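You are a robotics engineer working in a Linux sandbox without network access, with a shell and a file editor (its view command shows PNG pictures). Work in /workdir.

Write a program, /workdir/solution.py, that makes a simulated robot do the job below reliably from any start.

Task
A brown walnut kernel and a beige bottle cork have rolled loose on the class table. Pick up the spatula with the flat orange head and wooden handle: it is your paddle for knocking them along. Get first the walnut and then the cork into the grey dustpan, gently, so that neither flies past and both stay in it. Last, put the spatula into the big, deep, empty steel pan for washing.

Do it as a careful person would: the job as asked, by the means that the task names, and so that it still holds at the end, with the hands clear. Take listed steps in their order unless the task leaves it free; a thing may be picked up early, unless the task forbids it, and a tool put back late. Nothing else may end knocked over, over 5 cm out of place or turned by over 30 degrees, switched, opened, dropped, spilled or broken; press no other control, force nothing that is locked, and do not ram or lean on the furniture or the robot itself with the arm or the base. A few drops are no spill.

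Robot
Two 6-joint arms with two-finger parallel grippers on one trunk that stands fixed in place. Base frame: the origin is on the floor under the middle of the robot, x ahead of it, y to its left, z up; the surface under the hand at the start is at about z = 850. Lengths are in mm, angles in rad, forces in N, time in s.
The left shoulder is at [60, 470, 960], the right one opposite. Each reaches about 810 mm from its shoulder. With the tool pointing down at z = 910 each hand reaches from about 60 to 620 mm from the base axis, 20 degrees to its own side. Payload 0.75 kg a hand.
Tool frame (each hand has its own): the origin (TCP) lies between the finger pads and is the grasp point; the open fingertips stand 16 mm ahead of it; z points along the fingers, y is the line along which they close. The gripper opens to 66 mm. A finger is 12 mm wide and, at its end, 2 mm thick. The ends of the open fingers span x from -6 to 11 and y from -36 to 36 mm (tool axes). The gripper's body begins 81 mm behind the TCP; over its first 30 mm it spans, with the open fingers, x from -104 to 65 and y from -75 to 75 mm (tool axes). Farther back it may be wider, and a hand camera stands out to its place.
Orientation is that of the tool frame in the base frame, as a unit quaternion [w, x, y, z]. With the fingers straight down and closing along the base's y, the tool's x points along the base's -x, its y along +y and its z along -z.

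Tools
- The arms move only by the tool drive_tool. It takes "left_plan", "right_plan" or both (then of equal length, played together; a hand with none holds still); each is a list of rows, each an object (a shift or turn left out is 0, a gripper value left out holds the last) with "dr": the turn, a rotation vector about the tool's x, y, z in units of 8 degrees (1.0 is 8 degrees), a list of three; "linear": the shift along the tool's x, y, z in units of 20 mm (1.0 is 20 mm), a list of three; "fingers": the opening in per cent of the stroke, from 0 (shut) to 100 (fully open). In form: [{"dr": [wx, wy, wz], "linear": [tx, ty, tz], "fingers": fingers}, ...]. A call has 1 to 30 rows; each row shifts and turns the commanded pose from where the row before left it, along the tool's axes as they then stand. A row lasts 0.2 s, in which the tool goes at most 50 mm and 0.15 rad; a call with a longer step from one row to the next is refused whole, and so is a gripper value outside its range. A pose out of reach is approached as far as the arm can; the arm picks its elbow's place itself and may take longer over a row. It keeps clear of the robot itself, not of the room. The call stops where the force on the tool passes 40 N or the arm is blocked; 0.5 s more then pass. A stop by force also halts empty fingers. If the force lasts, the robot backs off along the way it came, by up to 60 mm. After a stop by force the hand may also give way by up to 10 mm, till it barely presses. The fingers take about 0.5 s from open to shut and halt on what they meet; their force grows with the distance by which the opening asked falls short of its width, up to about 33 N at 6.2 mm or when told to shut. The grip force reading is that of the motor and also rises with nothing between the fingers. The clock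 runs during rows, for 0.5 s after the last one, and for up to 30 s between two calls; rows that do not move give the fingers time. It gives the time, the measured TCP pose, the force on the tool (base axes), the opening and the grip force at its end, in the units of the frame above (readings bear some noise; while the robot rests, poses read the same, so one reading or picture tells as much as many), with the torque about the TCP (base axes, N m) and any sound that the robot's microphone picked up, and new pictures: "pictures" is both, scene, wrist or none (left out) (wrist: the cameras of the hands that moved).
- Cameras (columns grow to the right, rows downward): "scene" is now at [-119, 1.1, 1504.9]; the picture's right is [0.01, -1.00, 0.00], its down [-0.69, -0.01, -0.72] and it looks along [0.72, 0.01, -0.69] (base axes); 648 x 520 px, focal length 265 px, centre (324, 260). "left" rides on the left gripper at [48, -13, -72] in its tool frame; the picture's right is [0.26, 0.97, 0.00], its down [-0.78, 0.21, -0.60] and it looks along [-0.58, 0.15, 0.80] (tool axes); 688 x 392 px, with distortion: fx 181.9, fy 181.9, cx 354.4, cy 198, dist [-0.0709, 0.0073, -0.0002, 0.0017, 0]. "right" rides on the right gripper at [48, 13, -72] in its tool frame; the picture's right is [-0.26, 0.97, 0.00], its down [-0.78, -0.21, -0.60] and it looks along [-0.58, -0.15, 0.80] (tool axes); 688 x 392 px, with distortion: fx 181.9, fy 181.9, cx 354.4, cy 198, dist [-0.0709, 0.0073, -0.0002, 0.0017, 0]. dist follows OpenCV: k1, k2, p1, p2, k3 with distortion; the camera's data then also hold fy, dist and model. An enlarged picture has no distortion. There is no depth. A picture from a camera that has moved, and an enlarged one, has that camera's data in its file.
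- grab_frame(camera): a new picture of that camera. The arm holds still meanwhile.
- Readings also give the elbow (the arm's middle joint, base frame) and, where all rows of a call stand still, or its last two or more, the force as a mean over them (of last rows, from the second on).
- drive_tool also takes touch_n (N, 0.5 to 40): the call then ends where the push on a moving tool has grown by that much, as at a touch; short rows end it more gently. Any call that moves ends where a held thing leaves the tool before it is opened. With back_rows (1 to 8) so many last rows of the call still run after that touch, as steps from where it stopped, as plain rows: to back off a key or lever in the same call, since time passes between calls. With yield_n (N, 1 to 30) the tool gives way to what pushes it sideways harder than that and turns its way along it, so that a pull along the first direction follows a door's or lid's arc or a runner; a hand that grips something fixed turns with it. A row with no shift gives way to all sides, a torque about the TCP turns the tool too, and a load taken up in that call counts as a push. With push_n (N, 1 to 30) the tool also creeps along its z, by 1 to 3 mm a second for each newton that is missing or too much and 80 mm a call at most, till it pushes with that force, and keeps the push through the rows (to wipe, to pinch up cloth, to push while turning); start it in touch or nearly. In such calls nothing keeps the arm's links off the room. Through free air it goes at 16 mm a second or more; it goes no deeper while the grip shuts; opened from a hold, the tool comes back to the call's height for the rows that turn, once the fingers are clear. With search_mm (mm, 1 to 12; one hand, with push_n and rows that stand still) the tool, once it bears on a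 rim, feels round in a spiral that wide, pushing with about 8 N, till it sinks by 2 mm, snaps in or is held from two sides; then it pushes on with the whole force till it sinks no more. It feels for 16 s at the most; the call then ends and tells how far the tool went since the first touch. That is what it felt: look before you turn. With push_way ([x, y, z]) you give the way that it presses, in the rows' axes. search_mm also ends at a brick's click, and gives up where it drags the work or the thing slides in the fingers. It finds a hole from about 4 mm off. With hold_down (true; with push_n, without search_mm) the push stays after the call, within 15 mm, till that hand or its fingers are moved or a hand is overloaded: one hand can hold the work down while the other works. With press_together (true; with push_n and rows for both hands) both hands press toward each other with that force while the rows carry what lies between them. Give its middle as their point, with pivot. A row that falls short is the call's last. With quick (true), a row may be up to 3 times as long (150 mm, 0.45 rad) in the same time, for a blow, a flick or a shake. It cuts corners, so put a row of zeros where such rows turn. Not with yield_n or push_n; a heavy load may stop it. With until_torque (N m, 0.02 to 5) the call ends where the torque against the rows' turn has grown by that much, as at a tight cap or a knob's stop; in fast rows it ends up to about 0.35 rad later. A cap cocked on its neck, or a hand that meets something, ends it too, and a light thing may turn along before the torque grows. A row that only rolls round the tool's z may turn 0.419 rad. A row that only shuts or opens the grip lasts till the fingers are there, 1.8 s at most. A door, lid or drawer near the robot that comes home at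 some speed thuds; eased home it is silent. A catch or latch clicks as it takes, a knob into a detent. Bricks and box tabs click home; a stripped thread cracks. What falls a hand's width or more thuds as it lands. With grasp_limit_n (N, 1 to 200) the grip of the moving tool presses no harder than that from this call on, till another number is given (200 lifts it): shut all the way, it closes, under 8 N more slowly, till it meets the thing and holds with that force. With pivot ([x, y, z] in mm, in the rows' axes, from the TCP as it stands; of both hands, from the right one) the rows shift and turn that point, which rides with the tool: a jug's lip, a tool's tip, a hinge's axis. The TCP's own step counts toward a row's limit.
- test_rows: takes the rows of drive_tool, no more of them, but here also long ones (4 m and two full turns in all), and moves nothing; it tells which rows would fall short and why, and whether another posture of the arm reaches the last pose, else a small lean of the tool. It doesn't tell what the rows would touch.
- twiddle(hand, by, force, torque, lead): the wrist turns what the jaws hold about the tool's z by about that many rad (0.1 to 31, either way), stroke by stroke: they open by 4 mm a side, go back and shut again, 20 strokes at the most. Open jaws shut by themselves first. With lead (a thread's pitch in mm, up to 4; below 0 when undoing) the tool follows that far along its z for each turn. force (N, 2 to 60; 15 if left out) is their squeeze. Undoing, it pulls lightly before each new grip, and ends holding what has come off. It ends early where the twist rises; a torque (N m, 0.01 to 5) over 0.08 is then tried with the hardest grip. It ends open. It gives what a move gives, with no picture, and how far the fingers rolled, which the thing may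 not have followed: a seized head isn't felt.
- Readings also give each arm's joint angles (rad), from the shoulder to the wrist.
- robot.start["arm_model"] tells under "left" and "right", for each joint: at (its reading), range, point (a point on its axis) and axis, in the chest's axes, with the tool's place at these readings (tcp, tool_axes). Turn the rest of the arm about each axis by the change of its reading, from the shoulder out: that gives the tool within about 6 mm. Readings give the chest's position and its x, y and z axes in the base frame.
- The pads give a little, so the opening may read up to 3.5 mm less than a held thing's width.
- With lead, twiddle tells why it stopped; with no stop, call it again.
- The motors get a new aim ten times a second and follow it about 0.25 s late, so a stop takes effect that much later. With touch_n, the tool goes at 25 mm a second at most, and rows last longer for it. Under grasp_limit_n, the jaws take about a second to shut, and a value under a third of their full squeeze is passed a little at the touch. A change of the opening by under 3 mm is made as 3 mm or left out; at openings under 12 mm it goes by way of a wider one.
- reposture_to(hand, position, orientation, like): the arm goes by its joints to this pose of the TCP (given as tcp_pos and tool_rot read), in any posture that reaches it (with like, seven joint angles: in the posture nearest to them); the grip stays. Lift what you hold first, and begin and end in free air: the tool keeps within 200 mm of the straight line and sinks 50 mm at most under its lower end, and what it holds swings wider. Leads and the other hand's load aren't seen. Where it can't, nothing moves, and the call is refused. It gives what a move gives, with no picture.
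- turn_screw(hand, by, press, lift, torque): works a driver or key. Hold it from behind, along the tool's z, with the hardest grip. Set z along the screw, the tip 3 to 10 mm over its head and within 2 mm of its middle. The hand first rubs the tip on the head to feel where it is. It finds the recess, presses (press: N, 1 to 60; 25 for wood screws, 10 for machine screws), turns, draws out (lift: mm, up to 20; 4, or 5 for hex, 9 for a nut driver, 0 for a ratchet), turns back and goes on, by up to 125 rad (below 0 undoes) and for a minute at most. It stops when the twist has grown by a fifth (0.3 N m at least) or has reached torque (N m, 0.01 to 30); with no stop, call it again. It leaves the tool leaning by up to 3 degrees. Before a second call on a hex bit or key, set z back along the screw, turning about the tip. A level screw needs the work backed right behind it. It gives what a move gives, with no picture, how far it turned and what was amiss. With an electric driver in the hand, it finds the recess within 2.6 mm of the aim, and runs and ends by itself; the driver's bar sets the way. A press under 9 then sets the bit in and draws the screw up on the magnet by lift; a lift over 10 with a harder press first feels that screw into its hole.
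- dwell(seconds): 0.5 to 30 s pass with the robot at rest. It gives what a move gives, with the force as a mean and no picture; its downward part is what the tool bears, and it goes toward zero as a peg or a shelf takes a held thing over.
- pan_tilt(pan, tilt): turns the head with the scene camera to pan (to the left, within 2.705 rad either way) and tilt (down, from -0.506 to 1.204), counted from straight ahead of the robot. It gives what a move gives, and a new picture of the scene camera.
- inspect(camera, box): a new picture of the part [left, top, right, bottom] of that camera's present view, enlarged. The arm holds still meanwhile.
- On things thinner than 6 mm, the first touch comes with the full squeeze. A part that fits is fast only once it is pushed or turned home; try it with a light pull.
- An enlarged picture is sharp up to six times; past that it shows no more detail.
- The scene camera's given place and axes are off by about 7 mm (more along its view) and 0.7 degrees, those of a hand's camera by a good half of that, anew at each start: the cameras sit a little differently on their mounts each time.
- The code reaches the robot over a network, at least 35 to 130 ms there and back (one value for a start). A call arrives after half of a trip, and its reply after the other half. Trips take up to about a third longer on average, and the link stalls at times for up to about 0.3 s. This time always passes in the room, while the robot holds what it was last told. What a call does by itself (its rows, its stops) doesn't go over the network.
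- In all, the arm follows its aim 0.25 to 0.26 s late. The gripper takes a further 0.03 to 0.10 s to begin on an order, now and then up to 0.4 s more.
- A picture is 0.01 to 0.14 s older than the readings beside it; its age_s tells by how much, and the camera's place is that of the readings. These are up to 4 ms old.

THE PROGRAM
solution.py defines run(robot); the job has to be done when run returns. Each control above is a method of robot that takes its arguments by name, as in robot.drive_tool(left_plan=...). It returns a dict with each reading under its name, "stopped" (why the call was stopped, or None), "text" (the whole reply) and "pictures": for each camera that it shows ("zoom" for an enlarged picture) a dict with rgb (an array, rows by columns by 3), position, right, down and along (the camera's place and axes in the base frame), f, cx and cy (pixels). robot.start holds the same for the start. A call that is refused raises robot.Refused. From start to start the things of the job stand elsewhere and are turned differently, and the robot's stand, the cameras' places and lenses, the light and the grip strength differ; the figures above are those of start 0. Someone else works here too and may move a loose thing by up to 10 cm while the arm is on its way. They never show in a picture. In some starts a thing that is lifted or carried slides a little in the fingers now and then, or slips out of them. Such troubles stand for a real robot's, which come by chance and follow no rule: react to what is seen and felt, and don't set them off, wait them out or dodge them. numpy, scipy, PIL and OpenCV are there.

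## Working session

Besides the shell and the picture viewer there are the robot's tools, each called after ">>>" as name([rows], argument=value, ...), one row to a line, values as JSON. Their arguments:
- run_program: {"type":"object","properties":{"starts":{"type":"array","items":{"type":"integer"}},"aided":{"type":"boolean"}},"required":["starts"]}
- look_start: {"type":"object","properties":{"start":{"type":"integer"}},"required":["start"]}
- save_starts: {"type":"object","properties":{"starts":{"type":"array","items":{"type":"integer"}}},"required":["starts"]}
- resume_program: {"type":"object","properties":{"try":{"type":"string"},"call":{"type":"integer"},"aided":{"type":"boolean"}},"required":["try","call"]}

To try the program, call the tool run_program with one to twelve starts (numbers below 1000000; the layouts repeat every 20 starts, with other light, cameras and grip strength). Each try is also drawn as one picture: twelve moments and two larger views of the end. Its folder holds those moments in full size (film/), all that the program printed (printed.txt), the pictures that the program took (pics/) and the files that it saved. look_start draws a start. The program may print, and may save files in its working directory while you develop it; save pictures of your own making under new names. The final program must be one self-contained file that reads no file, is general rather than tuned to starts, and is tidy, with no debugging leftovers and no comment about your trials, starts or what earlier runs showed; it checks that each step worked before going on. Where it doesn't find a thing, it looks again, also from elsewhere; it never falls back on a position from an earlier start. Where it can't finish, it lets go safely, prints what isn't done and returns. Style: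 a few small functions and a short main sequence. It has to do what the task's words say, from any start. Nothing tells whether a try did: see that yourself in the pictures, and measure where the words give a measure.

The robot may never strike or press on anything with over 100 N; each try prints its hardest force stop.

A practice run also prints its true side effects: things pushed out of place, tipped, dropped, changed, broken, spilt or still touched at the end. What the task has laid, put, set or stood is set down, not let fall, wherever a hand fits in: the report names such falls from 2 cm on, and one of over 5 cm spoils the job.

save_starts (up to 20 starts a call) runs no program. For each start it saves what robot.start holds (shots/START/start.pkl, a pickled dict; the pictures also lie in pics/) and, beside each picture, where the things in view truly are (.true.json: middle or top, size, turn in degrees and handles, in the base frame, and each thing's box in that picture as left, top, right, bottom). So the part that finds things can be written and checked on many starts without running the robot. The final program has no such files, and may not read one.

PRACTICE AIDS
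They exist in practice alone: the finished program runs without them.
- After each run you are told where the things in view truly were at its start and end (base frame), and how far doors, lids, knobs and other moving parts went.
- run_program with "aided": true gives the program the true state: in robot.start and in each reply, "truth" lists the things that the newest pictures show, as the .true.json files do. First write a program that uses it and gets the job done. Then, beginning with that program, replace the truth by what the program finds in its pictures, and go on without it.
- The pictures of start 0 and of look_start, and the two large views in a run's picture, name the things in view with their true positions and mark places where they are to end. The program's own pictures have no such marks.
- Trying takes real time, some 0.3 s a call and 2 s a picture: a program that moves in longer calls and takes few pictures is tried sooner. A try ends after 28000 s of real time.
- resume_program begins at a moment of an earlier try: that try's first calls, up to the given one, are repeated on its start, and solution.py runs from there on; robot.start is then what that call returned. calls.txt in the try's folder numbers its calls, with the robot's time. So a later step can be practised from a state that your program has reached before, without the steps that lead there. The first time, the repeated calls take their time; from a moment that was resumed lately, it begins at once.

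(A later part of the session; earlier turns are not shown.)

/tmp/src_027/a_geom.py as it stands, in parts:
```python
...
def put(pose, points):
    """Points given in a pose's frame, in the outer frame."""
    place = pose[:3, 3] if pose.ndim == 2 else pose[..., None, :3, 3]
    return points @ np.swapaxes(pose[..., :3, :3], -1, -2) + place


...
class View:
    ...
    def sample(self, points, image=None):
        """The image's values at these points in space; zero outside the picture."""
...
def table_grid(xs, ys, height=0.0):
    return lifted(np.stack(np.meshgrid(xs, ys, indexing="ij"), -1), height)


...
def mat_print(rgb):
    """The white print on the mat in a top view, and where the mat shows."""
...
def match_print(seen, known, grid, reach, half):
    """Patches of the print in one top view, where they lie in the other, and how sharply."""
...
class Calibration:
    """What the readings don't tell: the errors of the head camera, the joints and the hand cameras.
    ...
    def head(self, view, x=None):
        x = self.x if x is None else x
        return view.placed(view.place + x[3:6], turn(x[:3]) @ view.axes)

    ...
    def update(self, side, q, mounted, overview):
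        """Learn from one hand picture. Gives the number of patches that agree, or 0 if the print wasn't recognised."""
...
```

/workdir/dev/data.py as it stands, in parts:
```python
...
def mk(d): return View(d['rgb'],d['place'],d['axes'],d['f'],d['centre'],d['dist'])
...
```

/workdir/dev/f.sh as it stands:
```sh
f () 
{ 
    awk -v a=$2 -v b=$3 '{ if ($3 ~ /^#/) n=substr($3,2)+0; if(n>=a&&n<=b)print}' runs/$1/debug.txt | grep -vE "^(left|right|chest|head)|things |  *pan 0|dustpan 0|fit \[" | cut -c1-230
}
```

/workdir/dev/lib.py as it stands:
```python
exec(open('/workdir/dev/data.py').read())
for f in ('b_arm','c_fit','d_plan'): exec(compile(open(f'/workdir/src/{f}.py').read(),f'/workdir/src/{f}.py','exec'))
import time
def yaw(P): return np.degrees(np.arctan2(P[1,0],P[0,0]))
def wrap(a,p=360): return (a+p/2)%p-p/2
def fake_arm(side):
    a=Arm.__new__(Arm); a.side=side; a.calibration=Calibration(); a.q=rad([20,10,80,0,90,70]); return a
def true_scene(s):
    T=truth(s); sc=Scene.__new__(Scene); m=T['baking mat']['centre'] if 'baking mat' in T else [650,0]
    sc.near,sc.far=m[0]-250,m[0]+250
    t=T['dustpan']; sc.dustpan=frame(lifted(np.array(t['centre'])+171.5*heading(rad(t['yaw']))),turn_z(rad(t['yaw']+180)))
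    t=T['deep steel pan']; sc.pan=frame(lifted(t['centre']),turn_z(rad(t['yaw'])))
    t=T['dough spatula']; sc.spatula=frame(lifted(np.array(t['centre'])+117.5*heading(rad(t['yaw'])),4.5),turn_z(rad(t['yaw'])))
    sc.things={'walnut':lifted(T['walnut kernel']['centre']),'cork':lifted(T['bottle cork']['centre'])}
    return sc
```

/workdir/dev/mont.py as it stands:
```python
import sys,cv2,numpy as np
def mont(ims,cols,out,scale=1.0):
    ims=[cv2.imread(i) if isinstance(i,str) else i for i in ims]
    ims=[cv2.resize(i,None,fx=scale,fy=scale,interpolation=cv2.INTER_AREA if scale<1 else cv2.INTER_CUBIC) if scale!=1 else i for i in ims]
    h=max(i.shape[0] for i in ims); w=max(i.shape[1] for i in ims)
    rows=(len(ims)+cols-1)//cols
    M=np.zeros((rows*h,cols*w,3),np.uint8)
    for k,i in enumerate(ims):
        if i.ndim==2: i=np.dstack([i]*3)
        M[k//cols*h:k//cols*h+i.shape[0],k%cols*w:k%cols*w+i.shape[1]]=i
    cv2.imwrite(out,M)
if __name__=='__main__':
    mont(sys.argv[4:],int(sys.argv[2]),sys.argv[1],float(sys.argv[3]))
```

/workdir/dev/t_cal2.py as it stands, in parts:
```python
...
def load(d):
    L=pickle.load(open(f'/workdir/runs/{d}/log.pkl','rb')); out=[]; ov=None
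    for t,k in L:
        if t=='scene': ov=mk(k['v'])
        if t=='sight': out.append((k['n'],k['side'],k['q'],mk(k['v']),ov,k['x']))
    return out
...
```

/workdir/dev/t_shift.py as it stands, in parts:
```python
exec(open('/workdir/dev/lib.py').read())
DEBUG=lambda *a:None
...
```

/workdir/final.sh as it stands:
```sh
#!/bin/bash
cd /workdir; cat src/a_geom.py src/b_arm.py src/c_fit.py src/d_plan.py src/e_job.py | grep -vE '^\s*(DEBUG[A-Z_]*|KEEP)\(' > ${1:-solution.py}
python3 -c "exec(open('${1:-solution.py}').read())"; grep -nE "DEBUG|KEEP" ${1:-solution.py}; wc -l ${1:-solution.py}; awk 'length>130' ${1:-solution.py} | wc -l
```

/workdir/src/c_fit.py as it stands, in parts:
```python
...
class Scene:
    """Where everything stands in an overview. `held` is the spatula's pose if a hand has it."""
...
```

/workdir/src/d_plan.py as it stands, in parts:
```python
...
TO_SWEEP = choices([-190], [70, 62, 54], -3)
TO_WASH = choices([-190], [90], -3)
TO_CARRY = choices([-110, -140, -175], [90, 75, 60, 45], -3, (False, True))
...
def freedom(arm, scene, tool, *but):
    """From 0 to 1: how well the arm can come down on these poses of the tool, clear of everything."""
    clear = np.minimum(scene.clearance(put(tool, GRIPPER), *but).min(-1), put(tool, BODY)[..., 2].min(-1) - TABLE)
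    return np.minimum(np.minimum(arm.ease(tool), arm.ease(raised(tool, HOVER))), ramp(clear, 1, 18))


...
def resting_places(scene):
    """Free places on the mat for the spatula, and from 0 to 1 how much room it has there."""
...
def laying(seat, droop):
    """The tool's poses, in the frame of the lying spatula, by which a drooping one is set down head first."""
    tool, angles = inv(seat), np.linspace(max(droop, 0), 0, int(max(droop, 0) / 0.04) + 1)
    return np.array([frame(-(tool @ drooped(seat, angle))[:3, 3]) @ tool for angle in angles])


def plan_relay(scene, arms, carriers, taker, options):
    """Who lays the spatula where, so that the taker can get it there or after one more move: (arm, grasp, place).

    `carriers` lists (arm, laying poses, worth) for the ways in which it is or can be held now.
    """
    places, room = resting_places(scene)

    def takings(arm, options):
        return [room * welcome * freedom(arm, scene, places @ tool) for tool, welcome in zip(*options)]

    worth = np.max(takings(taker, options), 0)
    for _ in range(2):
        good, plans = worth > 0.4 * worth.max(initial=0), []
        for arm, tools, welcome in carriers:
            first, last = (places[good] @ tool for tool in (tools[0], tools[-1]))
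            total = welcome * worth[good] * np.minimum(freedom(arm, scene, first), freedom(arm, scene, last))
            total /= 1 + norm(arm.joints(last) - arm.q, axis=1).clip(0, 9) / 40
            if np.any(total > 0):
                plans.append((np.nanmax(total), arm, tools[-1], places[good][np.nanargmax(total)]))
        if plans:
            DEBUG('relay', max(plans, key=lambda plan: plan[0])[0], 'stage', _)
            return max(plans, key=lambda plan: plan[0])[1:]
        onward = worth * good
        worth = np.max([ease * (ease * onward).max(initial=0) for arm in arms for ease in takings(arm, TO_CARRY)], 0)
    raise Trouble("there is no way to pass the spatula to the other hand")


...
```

>>> run_program(starts=[325,327,328,329,331,334,335,338], aided=true)

```text
start 325: the program ran to its end; ended at 915 s after 535 calls; force stops 0; side effects: none; picture: runs/028_start325/film.png
truly, at the start (base frame, mm): dough spatula middle [406.0, -46.0, 856.0], turned 0.0 degrees; walnut kernel middle [417.0, 34.0, 855.0], turned 156.0 degrees; dustpan middle [607.0, 274.0, 883.0], turned -1.0 degrees; bottle cork middle [529.0, 40.0, 865.0], turned 131.0 degrees; deep steel pan middle [648.0, -330.0, 901.0], turned -167.0 degrees; baking mat middle [600.0, 53.0, 851.0], its own corners [[350.0, 398.0, 851.0], [350.0, -292.0, 851.0], [850.0, -292.0, 851.0], [850.0, 398.0, 851.0]], 100% lying open
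truly, at the end (base frame, mm): dough spatula middle [638.0, -328.0, 860.0], turned -17.0 degrees; walnut kernel middle [669.0, 178.0, 861.0], turned 132.0 degrees; dustpan middle [608.0, 264.0, 883.0], turned 2.0 degrees; bottle cork middle [670.0, 201.0, 867.0], turned 0.0 degrees; deep steel pan middle [648.0, -329.0, 901.0], turned -167.0 degrees; lidded tub lid middle [620.0, -700.0, 916.0], turned -180.0 degrees; lidded tub middle [620.0, -700.0, 884.0], turned -180.0 degrees; baking mat middle [605.0, -655.0, 851.0], its own corners [[355.0, -315.0, 851.0], [355.0, -995.0, 851.0], [855.0, -995.0, 851.0], [854.0, -315.0, 851.0]], 100% lying open; lidded tub lid middle [630.0, 780.0, 916.0], turned -177.0 degrees; lidded tub middle [630.0, 780.0, 884.0], turned -177.0 degrees; baking mat middle [615.0, 813.0, 851.0], its own corners [[368.0, 1170.0, 851.0], [362.0, 460.0, 851.0], [862.0, 456.0, 851.0], [868.0, 1166.0, 851.0]], 100% lying open

start 327: the program ran to its end; ended at 784 s after 474 calls; force stops 0; side effects: none; picture: runs/028_start327/film.png
truly, at the start (base frame, mm): dough spatula middle [329.0, -95.0, 856.0], turned -53.0 degrees; walnut kernel middle [453.0, 108.0, 856.0], turned 132.0 degrees; dustpan middle [453.0, 289.0, 883.0], turned 172.0 degrees; bottle cork middle [606.0, 75.0, 865.0], turned 85.0 degrees; deep steel pan middle [588.0, -302.0, 901.0], turned 124.0 degrees; baking mat middle [550.0, 53.0, 851.0], its own corners [[300.0, 398.0, 851.0], [300.0, -292.0, 851.0], [800.0, -292.0, 851.0], [800.0, 398.0, 851.0]], 100% lying open
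truly, at the end (base frame, mm): dough spatula middle [589.0, -309.0, 860.0], turned 93.0 degrees; walnut kernel middle [362.0, 224.0, 860.0], turned -127.0 degrees; dustpan middle [451.0, 286.0, 883.0], turned 171.0 degrees; bottle cork middle [381.0, 247.0, 867.0], turned -83.0 degrees; deep steel pan middle [588.0, -302.0, 901.0], turned 124.0 degrees; lidded tub lid middle [570.0, -700.0, 916.0], turned -180.0 degrees; lidded tub middle [570.0, -700.0, 884.0], turned -180.0 degrees; baking mat middle [554.0, -655.0, 851.0], its own corners [[304.0, -317.0, 851.0], [305.0, -995.0, 851.0], [805.0, -995.0, 851.0], [803.0, -315.0, 851.0]], 100% lying open; lidded tub lid middle [580.0, 780.0, 916.0], turned -177.0 degrees; lidded tub middle [580.0, 780.0, 884.0], turned -177.0 degrees; baking mat middle [565.0, 813.0, 851.0], its own corners [[319.0, 1170.0, 851.0], [312.0, 460.0, 851.0], [812.0, 456.0, 851.0], [819.0, 1165.0, 851.0]], 100% lying open

start 328: the program ran to its end; ended at 663 s after 396 calls; force stops 0; side effects: none; picture: runs/028_start328/film.png
truly, at the start (base frame, mm): dough spatula middle [484.0, -30.0, 856.0], turned 152.0 degrees; walnut kernel middle [567.0, 173.0, 856.0], turned -123.0 degrees; dustpan middle [533.0, 352.0, 883.0], turned -1.0 degrees; bottle cork middle [558.0, 80.0, 865.0], turned 28.0 degrees; deep steel pan middle [654.0, -313.0, 901.0], turned 177.0 degrees
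truly, at the end (base frame, mm): dough spatula middle [503.0, 68.0, 856.0], turned -60.0 degrees; walnut kernel middle [618.0, 289.0, 861.0], turned -41.0 degrees; dustpan middle [539.0, 342.0, 883.0], turned 3.0 degrees; bottle cork middle [608.0, 245.0, 867.0], turned -107.0 degrees; deep steel pan middle [654.0, -313.0, 901.0], turned 177.0 degrees; lidded tub lid middle [670.0, -650.0, 916.0], turned -180.0 degrees; lidded tub middle [670.0, -650.0, 884.0], turned -180.0 degrees; baking mat middle [655.0, -605.0, 851.0], its own corners [[405.0, -265.0, 851.0], [405.0, -945.0, 851.0], [905.0, -945.0, 851.0], [905.0, -265.0, 851.0]], 100% lying open; lidded tub lid middle [680.0, 830.0, 916.0], turned -177.0 degrees; lidded tub middle [680.0, 830.0, 884.0], turned -177.0 degrees
Not done: the dustpan back in its place; the spatula into the steel pan (there is no way to pass the spatula to the other hand)

start 329: the program ran to its end; ended at 540 s after 330 calls; force stops 0; side effects: none; picture: runs/028_start329/film.png
truly, at the start (base frame, mm): dough spatula middle [342.0, -80.0, 856.0], turned -85.0 degrees; walnut kernel middle [338.0, 161.0, 855.0], turned -19.0 degrees; dustpan middle [547.0, 357.0, 883.0], turned -179.0 degrees; bottle cork middle [330.0, 75.0, 865.0], turned 96.0 degrees; deep steel pan middle [523.0, -311.0, 901.0], turned -97.0 degrees; baking mat middle [500.0, 103.0, 851.0], its own corners [[250.0, 448.0, 851.0], [250.0, -242.0, 851.0], [750.0, -242.0, 851.0], [750.0, 448.0, 851.0]], 100% lying open
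truly, at the end (base frame, mm): dough spatula middle [527.0, -313.0, 860.0], turned 115.0 degrees; walnut kernel middle [479.0, 278.0, 861.0], turned -40.0 degrees; dustpan middle [550.0, 352.0, 883.0], turned -180.0 degrees; bottle cork middle [486.0, 321.0, 867.0], turned 90.0 degrees; deep steel pan middle [524.0, -312.0, 901.0], turned -96.0 degrees; lidded tub lid middle [520.0, -650.0, 916.0], turned -180.0 degrees; lidded tub middle [520.0, -650.0, 884.0], turned -180.0 degrees; baking mat middle [505.0, -605.0, 851.0], its own corners [[255.0, -265.0, 851.0], [255.0, -945.0, 851.0], [755.0, -945.0, 851.0], [755.0, -265.0, 851.0]], 100% lying open; lidded tub lid middle [530.0, 830.0, 916.0], turned -177.0 degrees; lidded tub middle [530.0, 830.0, 884.0], turned -177.0 degrees; baking mat middle [515.0, 863.0, 851.0], its own corners [[269.0, 1220.0, 851.0], [262.0, 510.0, 851.0], [762.0, 506.0, 851.0], [769.0, 1215.0, 851.0]], 100% lying open; baking spit middle [805.0, 757.0, 882.0], turned -90.0 degrees

start 331: the program ran to its end; ended at 511 s after 312 calls; force stops 0; side effects: none; picture: runs/028_start331/film.png
truly, at the start (base frame, mm): dough spatula middle [394.0, -113.0, 856.0], turned 3.0 degrees; walnut kernel middle [319.0, -33.0, 855.0], turned -95.0 degrees; dustpan middle [588.0, 190.0, 883.0], turned 180.0 degrees; bottle cork middle [456.0, 19.0, 865.0], turned -80.0 degrees; deep steel pan middle [547.0, -458.0, 901.0], turned -136.0 degrees; lidded tub lid middle [580.0, 680.0, 916.0], turned -177.0 degrees; baking mat middle [550.0, -47.0, 851.0], its own corners [[300.0, 298.0, 851.0], [300.0, -392.0, 851.0], [800.0, -392.0, 851.0], [800.0, 297.0, 851.0]], 100% lying open; lidded tub middle [580.0,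 680.0, 884.0], turned -177.0 degrees
truly, at the end (base frame, mm): dough spatula middle [541.0, -467.0, 860.0], turned 76.0 degrees; walnut kernel middle [519.0, 101.0, 861.0], turned -88.0 degrees; dustpan middle [584.0, 186.0, 883.0], turned 180.0 degrees; bottle cork middle [537.0, 211.0, 866.0], turned 126.0 degrees; deep steel pan middle [545.0, -460.0, 901.0], turned -136.0 degrees; lidded tub lid middle [580.0, 680.0, 916.0], turned -177.0 degrees; lidded tub middle [580.0, 680.0, 884.0], turned -177.0 degrees; lidded tub lid middle [570.0, -800.0, 916.0], turned -180.0 degrees; baking mat middle [565.0, 713.0, 851.0], its own corners [[319.0, 1070.0, 851.0], [312.0, 360.0, 851.0], [812.0, 356.0, 851.0], [819.0, 1065.0, 851.0]], 100% lying open; baking mat middle [555.0, -755.0, 851.0], its own corners [[305.0, -415.0, 851.0], [305.0, -1095.0, 851.0], [805.0, -1095.0, 851.0], [805.0, -415.0, 851.0]], 100% lying open; lidded tub middle [570.0, -800.0, 884.0], turned -180.0 degrees

start 334: the program ran to its end; ended at 588 s after 349 calls; force stops 0; side effects: none; picture: runs/028_start334/film.png
truly, at the start (base frame, mm): dough spatula middle [401.0, -11.0, 856.0], turned 180.0 degrees; walnut kernel middle [513.0, 133.0, 856.0], turned 72.0 degrees; dustpan middle [587.0, 290.0, 883.0], turned 180.0 degrees; bottle cork middle [572.0, 26.0, 865.0], turned -91.0 degrees; deep steel pan middle [519.0, -313.0, 901.0], turned 178.0 degrees; baking mat middle [550.0, 53.0, 851.0], its own corners [[300.0, 398.0, 851.0], [300.0, -292.0, 851.0], [800.0, -292.0, 851.0], [800.0, 398.0, 851.0]], 100% lying open
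truly, at the end (base frame, mm): dough spatula middle [505.0, -317.0, 860.0], turned 29.0 degrees; walnut kernel middle [521.0, 249.0, 861.0], turned -96.0 degrees; dustpan middle [590.0, 292.0, 883.0], turned 179.0 degrees; bottle cork middle [527.0, 206.0, 867.0], turned -94.0 degrees; deep steel pan middle [519.0, -313.0, 901.0], turned 178.0 degrees; lidded tub lid middle [570.0, -700.0, 916.0], turned -180.0 degrees; lidded tub middle [570.0, -700.0, 884.0], turned -180.0 degrees; baking mat middle [555.0, -655.0, 851.0], its own corners [[305.0, -315.0, 851.0], [305.0, -995.0, 851.0], [805.0, -995.0, 851.0], [805.0, -315.0, 851.0]], 100% lying open; lidded tub lid middle [580.0, 780.0, 916.0], turned -177.0 degrees; lidded tub middle [580.0, 780.0, 884.0], turned -177.0 degrees; baking mat middle [565.0, 813.0, 851.0], its own corners [[319.0, 1170.0, 851.0], [312.0, 460.0, 851.0], [812.0, 456.0, 851.0], [819.0, 1165.0, 851.0]], 100% lying open

start 335: the program ran to its end; ended at 641 s after 390 calls; force stops 0; side effects: none; picture: runs/028_start335/film.png
truly, at the start (base frame, mm): dough spatula middle [483.0, -144.0, 856.0], turned -157.0 degrees; walnut kernel middle [447.0, 25.0, 855.0], turned 140.0 degrees; dustpan middle [574.0, 252.0, 883.0], turned 174.0 degrees; bottle cork middle [578.0, 17.0, 865.0], turned -60.0 degrees; deep steel pan middle [647.0, -416.0, 901.0], turned 83.0 degrees; baking mat middle [600.0, 3.0, 851.0], its own corners [[350.0, 348.0, 851.0], [350.0, -342.0, 851.0], [850.0, -342.0, 851.0], [850.0, 348.0, 851.0]], 100% lying open
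truly, at the end (base frame, mm): dough spatula middle [642.0, -421.0, 860.0], turned 53.0 degrees; walnut kernel middle [490.0, 175.0, 860.0], turned 79.0 degrees; dustpan middle [571.0, 252.0, 883.0], turned 175.0 degrees; bottle cork middle [496.0, 204.0, 866.0], turned 139.0 degrees; deep steel pan middle [647.0, -416.0, 901.0], turned 83.0 degrees; lidded tub lid middle [630.0, 730.0, 916.0], turned -177.0 degrees; lidded tub lid middle [620.0, -750.0, 916.0], turned -180.0 degrees; lidded tub middle [630.0, 730.0, 884.0], turned -177.0 degrees; baking mat middle [605.0, -705.0, 851.0], its own corners [[355.0, -365.0, 851.0], [355.0, -1045.0, 851.0], [855.0, -1045.0, 851.0], [855.0, -365.0, 851.0]], 100% lying open; lidded tub middle [620.0, -750.0, 884.0], turned -180.0 degrees; baking mat middle [615.0, 763.0, 851.0], its own corners [[369.0, 1120.0, 851.0], [362.0, 410.0, 851.0], [862.0, 405.0, 851.0], [869.0, 1115.0, 851.0]], 100% lying open

start 338: the program ran to its end; ended at 669 s after 393 calls; force stops 0; side effects: none; picture: runs/028_start338/film.png
truly, at the start (base frame, mm): dough spatula middle [332.0, -56.0, 856.0], turned 3.0 degrees; walnut kernel middle [400.0, 21.0, 856.0], turned 56.0 degrees; dustpan middle [453.0, 235.0, 883.0], turned -179.0 degrees; bottle cork middle [309.0, 28.0, 865.0], turned 97.0 degrees; deep steel pan middle [590.0, -210.0, 901.0], turned -95.0 degrees; baking mat middle [500.0, 3.0, 851.0], its own corners [[251.0, 347.0, 851.0], [250.0, -342.0, 851.0], [750.0, -342.0, 851.0], [750.0, 348.0, 851.0]], 100% lying open
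truly, at the end (base frame, mm): dough spatula middle [587.0, -213.0, 860.0], turned 53.0 degrees; dustpan middle [455.0, 232.0, 883.0], turned -180.0 degrees; bottle cork middle [381.0, 190.0, 871.0], turned 64.0 degrees; deep steel pan middle [590.0, -210.0, 901.0], turned -95.0 degrees; lidded tub lid middle [530.0, 730.0, 916.0], turned -177.0 degrees; lidded tub lid middle [520.0, -750.0, 916.0], turned -180.0 degrees; lidded tub middle [530.0, 730.0, 884.0], turned -177.0 degrees; baking mat middle [505.0, -705.0, 851.0], its own corners [[255.0, -365.0, 851.0], [255.0, -1045.0, 851.0], [755.0, -1045.0, 851.0], [755.0, -365.0, 851.0]], 100% lying open; lidded tub middle [520.0, -750.0, 884.0], turned -180.0 degrees; baking mat middle [515.0, 763.0, 851.0], its own corners [[269.0, 1120.0, 851.0], [262.0, 410.0, 851.0], [762.0, 406.0, 851.0], [769.0, 1115.0, 851.0]], 100% lying open; baking spit middle [805.0, 657.0, 882.0], turned -90.0 degrees
```

```bash
cd /workdir; cat dev/brief.sh; dev/brief.sh 028_start328 | cut -c1-170 | tail -60; for d in runs/028_start*; do echo $d $(grep -c "left the tool" $d/debug.txt) $(grep "TROUBLE" $d/debug.txt | cut -c16-70 | tr '\n' '|'); done; tail -4 runs/028_start338/debug.txt | cut -c1-200
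```

```text
#!/bin/bash
# compact story of a run
grep -E "PUSH|TROUBLE|shift|relay|gripped|release|handle|slid|flicked|seat angle|washed|startled|STOP|SOUND|CRASH|END|SCENE" runs/$1/debug.txt | python3 -c "
import sys,re
o=[]
for l in sys.stdin:
    m=re.match(r'\s*\d+\s+(\d+) #(\d+)\s+(.*)',l); t,n,s=m.groups()
    if s.startswith('SCENE'): o.append('\n#%s D%s'%(n,re.search(r'\((.*?)\)',s).group(1).replace(' t0','').replace(' 32 ',' ')))
    elif s.startswith('PUSH'):
        m=re.match(r'PUSH (\w)\w+ \[(.*?)\] \[(.*?)\] (\S+) depth (\S+) (\S+) gap (\S+)',s); f=lambda x:','.join('%.0f'%float(v) for v in x.split())
        o.append('P%s(%s>%s L%s d%s g%s)'%(m[1],f(m[2]),f(m[3]),f(m[4]),'-' if 'inf' in m[5] else f(m[5]),f(m[7])))
    elif s.startswith('seat'): m=re.match(r'seat angle (\S+) pad \[\s*(\S+)',s); o.append('a%.0f/%.0f'%(float(m[1]),-float(m[2])))
    elif s.startswith('flicked'): o.append('flick '+re.search(s.split()[1][0].upper()+r' (\(.*?\))',s[20:]).group(1))
    elif s.startswith('shift'): o.append(re.sub(r'\s+',' ',s.replace('shift ','s').replace('.','')))
    elif s.startswith(('release','handle','slid','gripped')): o.append(s.split()[0])
    else: o.append(s[:100])
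print(*o)
"

#5 D533 352 y-1 
#25 D533 352 y-1 s0 [1912 2302] s40 [1191 1433] s80 [ 761 1094] sliding sliding sliding slid 
#49 D453 347 y-1 s0 [ 803 1044] relay 0.16 stage 0 gripped release 
#81 D460 337 y3 s0 [ 874 1328] gripped a70/191 
#95 D460 337 y3 Pw(547,172>10,0 L53 d- g0) a71/192 
#116 D460 337 y3 Pw(590,146>9,5 L125 d- g0) TROUBLE the left arm can't reach that far a71/191 
#139 D460 337 y3 Pw(735,214>-7,7 L84 d- g0) a71/191 
#163 D460 337 y3 Pw(690,281>-10,-0 L143 d-51 g0) flick (532 281 10 y-45 t169) a71/191 
#208 D449 341 y0 Pc(556,51>0,10 L83 d- g0) a70/191 
#231 D449 341 y0 Pc(539,129>9,4 L147 d- g0) a70/191 
#259 D450 340 y0 Pc(697,175>-4,9 L80 d- g0) a70/191 
#282 D450 340 y1 Pc(685,263>-10,-0 L153 d-60 g0) flick (614 254 20 y89 t42) a72/191 
#309 D444 342 y-2 Pc(635,264>-10,0 L113 d-19 g0) a72/191 
#348 D441 343 y-3 TROUBLE there is no way to pass the spatula to the other hand a72/191 
#351 D441 343 y-3 TROUBLE there is no way to pass the spatula to the other hand a72/191 
#354 D441 343 y-3 TROUBLE there is no way to pass the spatula to the other hand a72/191 
#357 D441 343 y-3 TROUBLE there is no way to pass the spatula to the other hand a72/191 
#360 D441 343 y-3 TROUBLE there is no way to pass the spatula to the other hand a72/191 
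#363 D441 343 y-3 relay 0.85 stage 0 release 
#376 D441 343 y-3 sliding sliding sliding sliding slid END real 2218
runs/028_start325 1 ROUBLE the left arm was stopped|ROUBLE the spatula isn't where it was|TROUBLE the left arm can't reach that far|
runs/028_start327 0
runs/028_start328 0 TROUBLE the left arm can't reach that far|TROUBLE there is no way to pass the spatula to the othe|TROUBLE there is no way to pass the spatula to the othe|TROUBLE there is no way to pass the spatula to the othe|TROUBLE there is no way to pass the spatula to the othe|TROUBLE there is no way to pass the spatula to the othe|
runs/028_start329 0
runs/028_start331 0
runs/028_start334 0
runs/028_start335 0
runs/028_start338 0
2228  669 #393 things cork 1.77 1.33 [10.6 41.2 68.8] 0.24 0.0 [389.5 191.7] 0.85
2228  669 #393 SCENE dp [457.3 229.5] 0 (455 232 32 y-180 t0) pan [ 593.6 -207.6] 85 (590 -210 50 y-95 t0) sp None (587 -213 9 y53 t0)
2228  669 #393        walnut [380.5 145.7] in dp [ 94.4 -83.6] (379 145 10 y32 t169) cork [385.9 190.4] in dp [ 99.9 -38.9] (381 190 20 y64 t1)
2228  669 #393 END real 2228
```

```bash
cd /workdir && cat dev/data.py | head -30; cat > dev/t_rel.py <<'E'
exec(open('/workdir/dev/lib.py').read())
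L=pickle.load(open('runs/028_start328/log.pkl','rb'))
k=[k for t,k in L if t=='scene' and k['n']==348][0]
sc=Scene.__new__(Scene); sc.__dict__.update(k['s'])
arms=[fake_arm('left'),fake_arm('right')]
for a in arms: a.calibration.x=k['x']
places,room=resting_places(sc); print(len(places),sc.near,sc.pan[:2,3],sc.dustpan[:2,3],sc.home[:2,3])
mid=put(places,np.array([[-117.5,0,0]]))[:,0]
def tk(arm,o): return np.array([room*w*freedom(arm,sc,places@t) for t,w in zip(*o)])
w=tk(arms[1],TO_WASH).max(0); print('wash',w.max(),(w>0).sum(),(w>.4*w.max()).sum())
for i in np.argsort(-w)[:8]: print(mid[i,:2],round(yaw(places[i])),w[i].round(2),room[i].round(2))
l=tk(arms[0],TO_CARRY); r=tk(arms[1],TO_CARRY); s=tk(arms[0],TO_SWEEP)
print('left carry at wash places',(l.max(0)*w).max(),'both',(l.max(0)*r.max(0)).max(),'sweep&right',(s[0]*r.max(0)).max())
x=l.max(0)*r.max(0)
for i in np.argsort(-x)[:8]: print(mid[i,:2],round(yaw(places[i])),x[i].round(2),l[:,i].argmax(),r[:,i].argmax(),room[i].round(2))
print('right carry onward',[(r[j]*w).max().round(2) for j in range(len(r))])
print('left sweep x right',[(r[j]*s[0]).max().round(2) for j in range(len(r))])
print('left sweep x left',[(l[j]*s[0]).max().round(2) for j in range(len(r))])
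E
python3 dev/t_rel.py; grep -n "relay" runs/028_start328/debug.txt
```

```text
import sys,glob,pickle,re,json
sys.path.insert(0,'/workdir'); sys.path.insert(0,'/workdir/dev')
exec(open('/workdir/src/a_geom.py').read()); exec(open('/workdir/dev/dbg.py').read()); ECHO=1
from mont import mont
import os
def truth(s):
    T={}
    for c in ('scene','left','right'):
        for t in json.load(open(f'/workdir/shots/{s%20}/pics/000_{c}.true.json'))['things']:
            T.setdefault(t['name'],t)
    return T
def mk(d): return View(d['rgb'],d['place'],d['axes'],d['f'],d['centre'],d['dist'])
def surveys(pat='00[67]_*'):
    for d in sorted(glob.glob('/workdir/runs/'+pat),key=lambda d:int(d.split('start')[1])):
        if not os.path.exists(d+'/log.pkl'): continue
        s=int(d.split('start')[1]); L=pickle.load(open(d+'/log.pkl','rb'))
        cal=Calibration(); cs=[k['x'] for t,k in L if t=='cal']
        if cs: cal.x=cs[0]
        yield s,cal.head(mk([k for t,k in L if t=='survey'][0]['v'])),truth(s)
467 428.0 [ 647.6 -311.9] [612.2 333.8] [710.6 353.4]
wash 1.0 32 14
[503. -35.] 75 1.0 1.0
[503. -35.] 60 1.0 1.0
[468. -35.] 90 0.97 0.97
[468. -35.] 75 0.82 0.82
[468.   0.] 75 0.82 0.82
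[538. -70.] 30 0.77 0.77
[468. -70.] 75 0.75 0.82
[503. -70.] 60 0.69 1.0
left carry at wash places 0.7569 both 0.68121 sweep&right 0.841
[468.  35.] -90 0.68 2 5 0.97
[468. -35.] 90 0.68 5 2 0.97
[468. -70.] 90 0.61 7 2 0.97
[468. -35.] -90 0.61 6 3 0.97
[468.  35.] 90 0.61 3 6 0.97
[468.   0.] -90 0.61 4 5 0.97
[468.   0.] 90 0.61 5 4 0.97
[503.   0.] -90 0.57 6 5 1.0
right carry onward [np.float64(0.31), np.float64(0.43), np.float64(0.84), np.float64(0.0), np.float64(0.81), np.float64(0.0), np.float64(0.73), np.float64(0.0), np.float64(0.55), np.float64(0.51), np.float64(0.81), np.float64(0.25), np.float64(0.73), np.float64(0.0), np.float64(0.66), np.float64(0.0), np.float64(0.76), np.float64(0.54), np.float64(0.73), np.float64(0.45), np.float64(0.66), np.float64(0.13), np.float64(0.4), np.float64(0.12)]
left sweep x right [np.float64(0.44), np.float64(0.39), np.float64(0.0), np.float64(0.84), np.float64(0.0), np.float64(0.79), np.float64(0.01), np.float64(0.73), np.float64(0.02), np.float64(0.0), np.float64(0.0), np.float64(0.36), np.float64(0.0), np.float64(0.68), np.float64(0.03), np.float64(0.66), np.float64(0.0), np.float64(0.0), np.float64(0.0), np.float64(0.14), np.float64(0.01), np.float64(0.61), np.float64(0.16), np.float64(0.55)]
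left sweep x left [np.float64(0.0), np.float64(0.28), np.float64(0.9), np.float64(0.0), np.float64(0.81), np.float64(0.0), np.float64(0.73), np.float64(0.0), np.float64(0.38), np.float64(0.45), np.float64(0.81), np.float64(0.0), np.float64(0.73), np.float64(0.0), np.float64(0.66), np.float64(0.0), np.float64(0.81), np.float64(0.81), np.float64(0.73), np.float64(0.31), np.float64(0.66), np.float64(0.0), np.float64(0.59), np.float64(0.0)]
46: 270  116 #49 relay 0.16 stage 0
308:2067  572 #363 relay 0.85 stage 0
```

```bash
cd /workdir && python3 - <<'E'
def sub(f,a,b):
    s=open(f).read(); assert s.count(a)==1,(f,a); open(f,'w').write(s.replace(a,b))
d='src/d_plan.py'
sub(d,'''    for _ in range(2):
        good, plans = worth > 0.4 * worth.max(initial=0), []
''','''    worth *= worth > 0.35
    for _ in range(3):
        good, plans = worth > 0, []
''')
sub(d,'''        onward = worth * good
        worth = np.max([ease * (ease * onward).max(initial=0) for''','''        worth = np.max([ease * (ease * worth).max(initial=0) for''')
sub(d,'get it there or after one more move','get it there or after further moves')
E
cat > dev/t_mat.py <<'E'
exec(open('/workdir/dev/lib.py').read())
for d in sorted(glob.glob('/workdir/runs/'+sys.argv[1])):
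    L=pickle.load(open(d+'/log.pkl','rb')); S=[k for t,k in L if t=='scene']
    g=table_grid(np.arange(190.0,910),np.arange(-500.0,620)); c=Calibration(); c.x=S[-1]['x']; out=[]
    P=[mat_print(c.head(mk(k['v'])).sample(g)) for k in S[1:]]
    for k,a,b in zip(S[2:],P,P[1:]):
        f=match_print(a,b,g,40,40); sel=(f[0][:,1]>-200)&(f[0][:,1]<330); sh=norm((f[1]-f[0])[sel,:2],axis=1)
        out.append('%d:%d/%d'%(k['n'],k['s']['near'],np.percentile(sh,80)))
    print(d[14:],*out)
E
python3 dev/t_mat.py '028*'
cat >> dev/t_rel.py <<'E'
s=[k for t,k in L if t=='seat' and k['n']<349][-1]
t=time.time(); a,tool,p=plan_relay(sc,arms,[(arms[0],laying(s['seat'],0),1)],arms[1],TO_WASH); print(a.side,put(p,np.array([-117.5,0,0])),yaw(p),time.time()-t)
sc.spatula=p
g,wl=TO_CARRY
car=[(arm,[tool],w) for arm in arms for tool,w in zip(g,wl*freedom(arm,sc,p@g)) if w]
t=time.time(); a,tool,p=plan_relay(sc,arms,car,arms[1],TO_WASH); print(a.side,put(p,np.array([-117.5,0,0])),yaw(p),time.time()-t)
E
python3 dev/t_rel.py | tail -4
```

```text
028_start325 61:352/0 79:352/0 85:352/0 97:352/0 124:352/0 146:352/0 168:352/0 214:352/0 235:352/0 261:352/0 284:354/3 304:354/1 316:354/0 339:354/0 366:354/0 396:354/0 439:354/0 455:366/11 487:354/0 509:354/4 521:354/0 535:354/0
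028_start327 51:298/0 64:298/0 88:298/0 111:298/0 159:298/0 185:298/0 211:298/0 234:298/0 258:298/0 287:298/0 309:298/0 333:298/0 358:298/0 397:298/0 409:298/1 442:300/0 456:298/0 474:298/0
028_start328 49:398/0 81:430/30 95:428/0 116:428/0 139:428/0 163:428/0 208:428/0 231:428/0 259:428/0 282:428/0 309:428/1 348:428/0 351:428/0 354:428/0 357:428/0 360:428/0 363:428/0 376:428/0
028_start329 42:252/0 64:252/0 110:252/0 137:252/0 160:252/0 188:252/0 201:252/0 214:252/0 238:252/0 278:252/0 293:252/0 305:254/1 330:254/0
028_start331 45:294/7 59:294/0 84:296/0 112:294/0 157:294/0 181:296/0 206:296/1 256:296/0 275:296/0 290:296/0 312:296/0
028_start334 54:296/1 70:296/0 95:296/0 115:296/0 164:296/0 189:296/0 215:296/0 241:296/0 268:296/0 307:298/0 322:298/0 335:298/0 349:298/0
028_start335 52:348/0 78:350/0 90:350/0 113:348/0 135:350/0 181:350/0 207:350/0 228:350/0 249:350/0 276:350/0 318:350/0 332:350/0 359:350/0 371:350/0 390:350/0
028_start338 49:250/0 62:250/0 82:250/0 107:250/0 154:250/0 180:250/0 199:250/0 211:250/0 231:250/0 257:250/0 280:250/0 319:250/0 333:254/8 358:254/0 373:254/0 393:256/0
relay 0.17 stage 1
left [468.  -70.  855.5] -75.00000000000003 0.9924767017364502
relay 0.43 stage 0
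right [468.  -70.  855.5] 75.0 0.08524537086486816
```

```bash
cd /workdir && . dev/f.sh; f 028_start328 49 82 | cut -c1-210; ls runs/028_start328/pics | grep png | awk -F_ '$1>50 && $1<110' | tr '\n' ' '; ls runs/028_start328/dv_*; ls runs/028_start328/film
```

```text
 266  116 #49 SCENE dp [451.8 346.7] 178 (453 347 32 y-1 t0) pan [ 643.9 -311. ] -3 (654 -313 50 y177 t0) sp (array([481. , -26.2]), 152) (484 -30 5 y152 t0)
 266  116 #49        walnut [560.7 175.2] in dp [ 57.4 168.1] (565 175 5 y-125 t18) cork [554.2  81.8] in dp [ 61.  261.6] (558 80 14 y28 t0)
 270  116 #49 shift 0 [ 803. 1044.]
 270  116 #49 relay 0.16 stage 0
 270  116 #49 travel right [ 60.  59.  30. -43.  90.  89.] 0.25
 289  129 #51 sight right 52 62 14.6
 292  129 #52 bared [0.0, 0.0, 0.0, 0.0]
 293  129 #52 propped 0.43 -0.02
 293  129 #52 take 1.0 0.0 [-6.7  0.9  0. ] 7.24
 325  139 #61 gripped 14.8 33.0 [-1.5  1.3 -1.8] tilt 0.0
 330  140 #62 travel right [ 43.  38.  71.  40.  37. -55.] 0.74
 352  149 #65 sight right 52 52 1.1
 355  149 #66 bared [0.0, 0.0, 0.0, 0.0]
 386  158 #75     release tip [440.2 -75. ] low 2.0 true 0 cerr [1.3 5.6 1.9] W (581 173 5 y-124 t18) C (558 80 14 y28 t0) D (460 337 32 y3 t0)
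 397  160 #77 travel right [-14.  16.  50.   0. 114.  76.] 0.32
 416  168 #81 SCENE dp [458.6 338. ] -178 (460 337 32 y3 t0) pan [ 647.5 -311.5] 177 (654 -313 50 y177 t0) sp (array([468.8,  37.2]), -105) (469 34 5 y-105 t0)
 416  168 #81        walnut [578.  173.5] in dp [ 58.1 168.7] (581 172 5 y-124 t18) cork [556.3  82.8] in dp [ 83.1 258.6] (558 80 14 y28 t0)
 419  168 #81 shift 0 [ 874. 1328.]
 419  168 #81 travel left [ 33.  40.  58.  23.  76. -77.] 0.27
052_left.png 054_left.png 056_left.png 064_zoom.png 065_zoom.png 068_right.png 069_zoom.png 084_right.png 085_zoom.png 095_right.png 101_zoom.png 102_zoom.png 106_left.png 107_zoom.png runs/028_start328/dv_052_take.png
runs/028_start328/dv_085_take.png
00_0s.png
01_24s.png
02_51s.png
03_92s.png
04_117s.png
05_155s.png
06_203s.png
07_255s.png
08_323s.png
09_433s.png
10_546s.png
11_663s.png
```

```bash
cd /workdir && python3 -c "
import cv2,numpy as np
p='runs/028_start328/pics/'
a=[cv2.imread(p+n+'.png') for n in ('069_zoom','085_zoom','101_zoom')]
b=[cv2.imread(p+n+'.png') for n in ('068_right','084_right','095_right')]
top=np.hstack([x[:, :] for x in a]); bot=np.hstack([x[:, 20:668] for x in b])
cv2.imwrite('/tmp/v.png',np.vstack([top,bot]))"
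```

```text
(no output)
```

View /tmp/v.png

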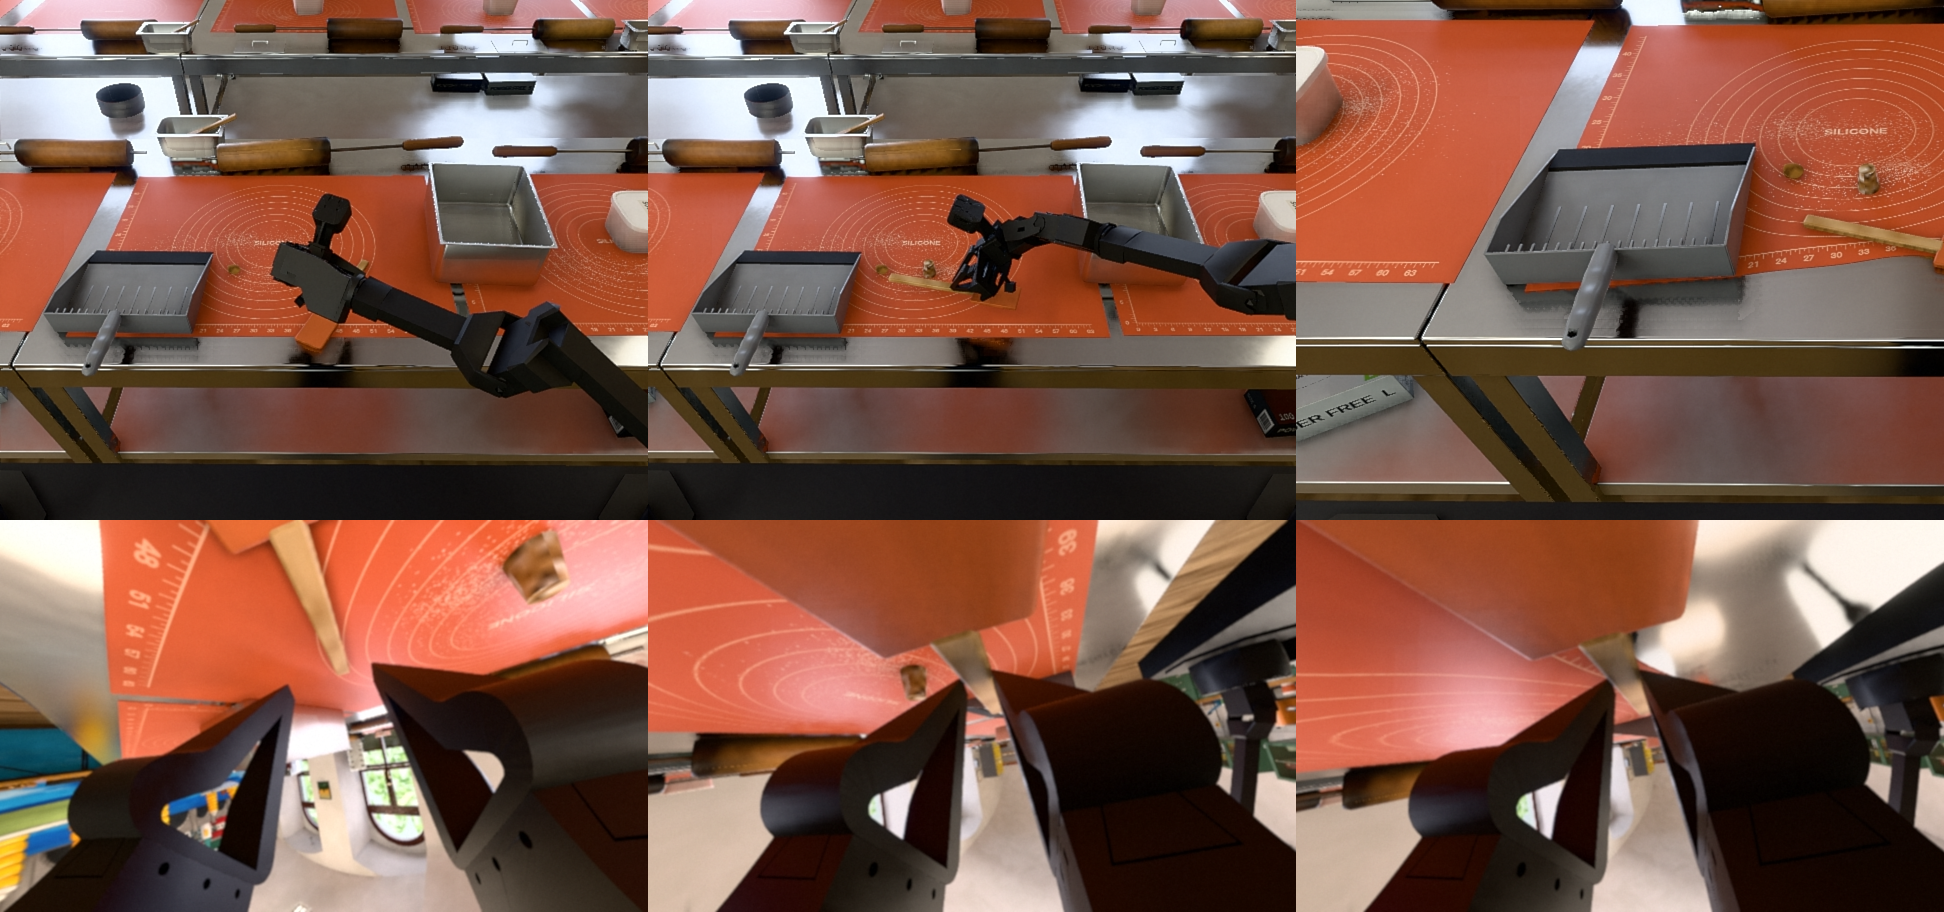

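```bash
cd /workdir && for d in runs/028_start*; do awk -v d=${d##*start} '/bared/{split($3,a,"#");b=a[2]} /release|gripped/{split($3,a,"#"); $1=$2=$3=""; s=$0; sub(/ W \(.*/,"",s); sub(/tip \[[^]]*\]/,"",s); print d, a[2], "calls", a[2]-b, s}' $d/debug.txt; done | cut -c1-110
```

```text
325 73 calls 9    gripped 15.1 23.2 [-1.5 -0.2 -1.7] tilt 0.0
325 92 calls 4    gripped 15.1 23.5 [0.8 1.3 0.7] tilt 0.0
325 299 calls 12    release  low -109.8 true -1 cerr [-17.4 3.2 -47.8]
325 311 calls 4    gripped 15.1 23.0 [ 0.9 -0.1 0.7] tilt 0.0
325 450 calls 7    release  low -127.0 true 0 cerr [ -2.6 21.9 -53.3]
325 494 calls 4    gripped 15.1 22.2 [ 0.5 -0.4 -0.3] tilt 0.0
325 504 calls 6    release  low 0.6 true 2 cerr [ 6. 3. -2.1]
325 516 calls 4    gripped 15.1 23.0 [0.5 0.6 0.8] tilt 0.0
325 528 calls 4    release  low 7.4 true 4 cerr [ 7.8 -0.1 1.7]
327 58 calls 4    gripped 14.7 32.7 [0.8 1.4 0.1] tilt 0.0
327 404 calls 4    release  low -2.3 true 0 cerr [-0.2 3.2 3.7]
327 451 calls 6    gripped 15.0 33.5 [ 0.4 -0.5 1.7] tilt 0.0
327 466 calls 6    release  low 8.8 true 9 cerr [-0.9 1. 0.7]
328 61 calls 9    gripped 14.8 33.0 [-1.5 1.3 -1.8] tilt 0.0
328 75 calls 9    release  low 2.0 true 0 cerr [1.3 5.6 1.9]
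328 89 calls 4    gripped 14.8 33.2 [0.3 0.7 2.1] tilt 0.0
328 371 calls 4    release  low -0.9 true 0 cerr [ 0.6 1.5 -0.3]
329 36 calls 7    gripped 14.8 32.9 [-0.9 0.2 0.5] tilt 0.0
329 196 calls 5    release  low -115.4 true 0 cerr [-14. -7. -49.7]
329 209 calls 5    gripped 14.8 32.9 [ 1.7 -0.2 0.6] tilt 0.0
329 288 calls 7    release  low -9.9 true 0 cerr [ 3. -1.5 -4.4]
329 300 calls 4    gripped 14.8 33.0 [1.7 0. 0.7] tilt 0.0
329 322 calls 13    release  low -29.3 true 10 cerr [ 4.5 -0.9 -15. ]
331 32 calls 4    gripped 14.9 33.6 [-0.5 -0.7 0.6] tilt 0.0
331 40 calls 4    release  low -0.2 true 0 cerr [-6.9 0.5 -1. ]
331 54 calls 6    gripped 14.7 33.0 [-0.4 0.8 -0. ] tilt 0.0
331 270 calls 10    release  low -120.7 true 0 cerr [-14.8 13.6 -52.4]
331 285 calls 7    gripped 14.7 33.2 [-0.6 0.2 -0.3] tilt 0.0
331 304 calls 10    release  low -5.9 true 9 cerr [-4.7 -3.5 -5.3]
334 36 calls 7    gripped 14.9 33.0 [-0.4 -0.1 -0.1] tilt 0.0
334 49 calls 8    release  low 1.2 true 2 cerr [-5.4 -0.7 -1.6]
334 65 calls 8    gripped 14.8 33.4 [-0.1 -0.9 -0.9] tilt 0.0
334 317 calls 7    release  low 0.3 true 0 cerr [-1.5 -1.8 0.5]
334 330 calls 5    gripped 14.8 32.9 [-0.4 0.5 -0.3] tilt 0.0
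334 342 calls 4    release  low 9.1 true 17 cerr [ 5.6 2.8 -5.8]
335 64 calls 8    gripped 15.0 32.8 [-0.1 0.1 0.2] tilt 0.0
335 72 calls 4    release  low 0.2 true 0 cerr [ 0.4 0.4 -0.1]
335 85 calls 4    gripped 15.0 33.2 [ 0. -0.1 0.4] tilt 0.0
335 327 calls 6    release  low -0.0 true 0 cerr [-0.9 -0.6 1.8]
335 366 calls 4    gripped 15.0 33.1 [0.2 1.2 1. ] tilt 0.0
335 382 calls 7    release  low 9.6 true 9 cerr [-0. 0.2 0.1]
338 57 calls 5    gripped 15.0 32.9 [-0.9 0.2 -0.6] tilt 0.0
338 194 calls 11    release  low -130.6 true 0 cerr [-53.9 -1.4 -50. ]
338 206 calls 4    gripped 15.0 33.1 [ 0. -0.3 1. ] tilt 0.0
338 328 calls 6    release  low -53.8 true 0 cerr [ -2.8 -0. -23.4]
338 368 calls 7    gripped 14.7 33.4 [-0.6 1. 0.1] tilt 0.0
338 385 calls 8    release  low -20.6 true 4 cerr [ 0.5 -0.6 -8.3]
```

```bash
cd /workdir && sed -n 64,78p runs/028_start328/calls.txt | tr '\n' '|'; . dev/f.sh; f 028_start325 439 487 | grep -v "things\|sight\|bared\|pan 0" | cut -c1-200
```

```text
64 149.3 s drive_tool|65 149.4 s grab_frame|66 150.2 s inspect|67 151.3 s drive_tool|68 152.5 s drive_tool|69 153.5 s drive_tool|70 154.3 s drive_tool|71 155.2 s drive_tool|72 156.0 s drive_tool|73 157.0 s drive_tool|74 157.8 s drive_tool|75 157.9 s grab_frame|76 158.7 s drive_tool|77 160.3 s drive_tool|78 167.0 s drive_tool|2538  756 #439 SCENE dp [394.6 279. ] 174 (391 282 32 y-5 t0) pan [ 647.3 -335. ] 13 (648 -331 50 y-167 t0) sp None (466 610 220 y85 t58)
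2538  756 #439        walnut [441.3 186.3] in dp [115.  87.] (441 189 10 y125 t168) cork [451.  209.7] in dp [107.9  62.7] (444 210 15 y47 t97)
2540  756 #439 relay 0.77 stage 1
2540  756 #439 travel left [ 52.  35.  43.   9.  86. -21.] 0.48
2624  784 #450     release tip [ 411.5 -101. ] low -127.0 true 0 cerr [ -2.6  21.9 -53.3] W (442 175 10 y127 t168) C (445 197 16 y34 t97) D (389 266 32 y-3 t0)
2634  787 #452 travel left [-14.  16.  50.   0. 114.  76.] 0.26
2649  793 #455 SCENE dp [393.  263.1] 176 (389 266 32 y-3 t0) pan [ 647.3 -335.1] 13 (648 -331 50 y-167 t0) sp (array([393.3, -34.6]), -75) (391 -35 5 y-75 t0)
2649  793 #455        walnut [442.7 173.3] in dp [115.6  86.1] (443 175 10 y127 t168) cork [452.4 196.8] in dp [107.6  61.9] (445 197 16 y34 t97)
2649  793 #455 travel left [ 14.   1. 115.  -3.  51.  15.] 0.23
2680  812 #466     wall 2.6 W (443 171 10 y127 t168) C (446 195 16 y-45 t97) D (389 262 32 y-3 t0)
2689  814 #468     sliding W (445 174 14 y128 t164) C (448 194 22 y62 t98) D (390 261 47 y-2 t7)
2696  816 #470     sliding W (482 175 14 y129 t164) C (484 195 22 y63 t97) D (426 261 46 y-2 t6)
2704  818 #472     sliding W (519 176 14 y130 t164) C (521 196 22 y64 t97) D (462 261 46 y-1 t6)
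2712  819 #474     sliding W (558 176 14 y130 t164) C (560 197 22 y64 t97) D (499 261 45 y0 t6)
2721  821 #476     sliding W (596 178 14 y131 t164) C (597 198 22 y65 t97) D (536 262 46 y1 t6)
2733  823 #478     sliding W (632 179 14 y132 t164) C (634 199 22 y66 t97) D (572 262 46 y2 t6)
2743  824 #480     sliding W (669 181 14 y133 t164) C (670 201 22 y67 t98) D (607 262 46 y2 t7)
2756  827 #482     slid 2.6 W (667 178 10 y132 t168) C (668 199 16 y52 t97) D (607 264 33 y1 t0)
2764  830 #484 travel left [-14.  16.  50.   0. 114.  76.] 0.17
2779  834 #487 SCENE dp [611.2 259.4] -179 (607 264 32 y1 t0) pan [ 647.4 -334.9] 13 (648 -331 50 y-167 t0) sp (array([393.3, -34.5]), -75) (391 -35 5 y-75 t0)
2779  834 #487        walnut [665.9 174.8] in dp [117.6  85.1] (667 178 10 y132 t168) cork [676.6 197.9] in dp [106.7  62.1] (669 199 15 y52 t97)
2780  834 #487 relay 0.97 stage 0
2780  834 #487 travel right [ 52.  42.  53.  -2.  87. 121.] 0.2
```

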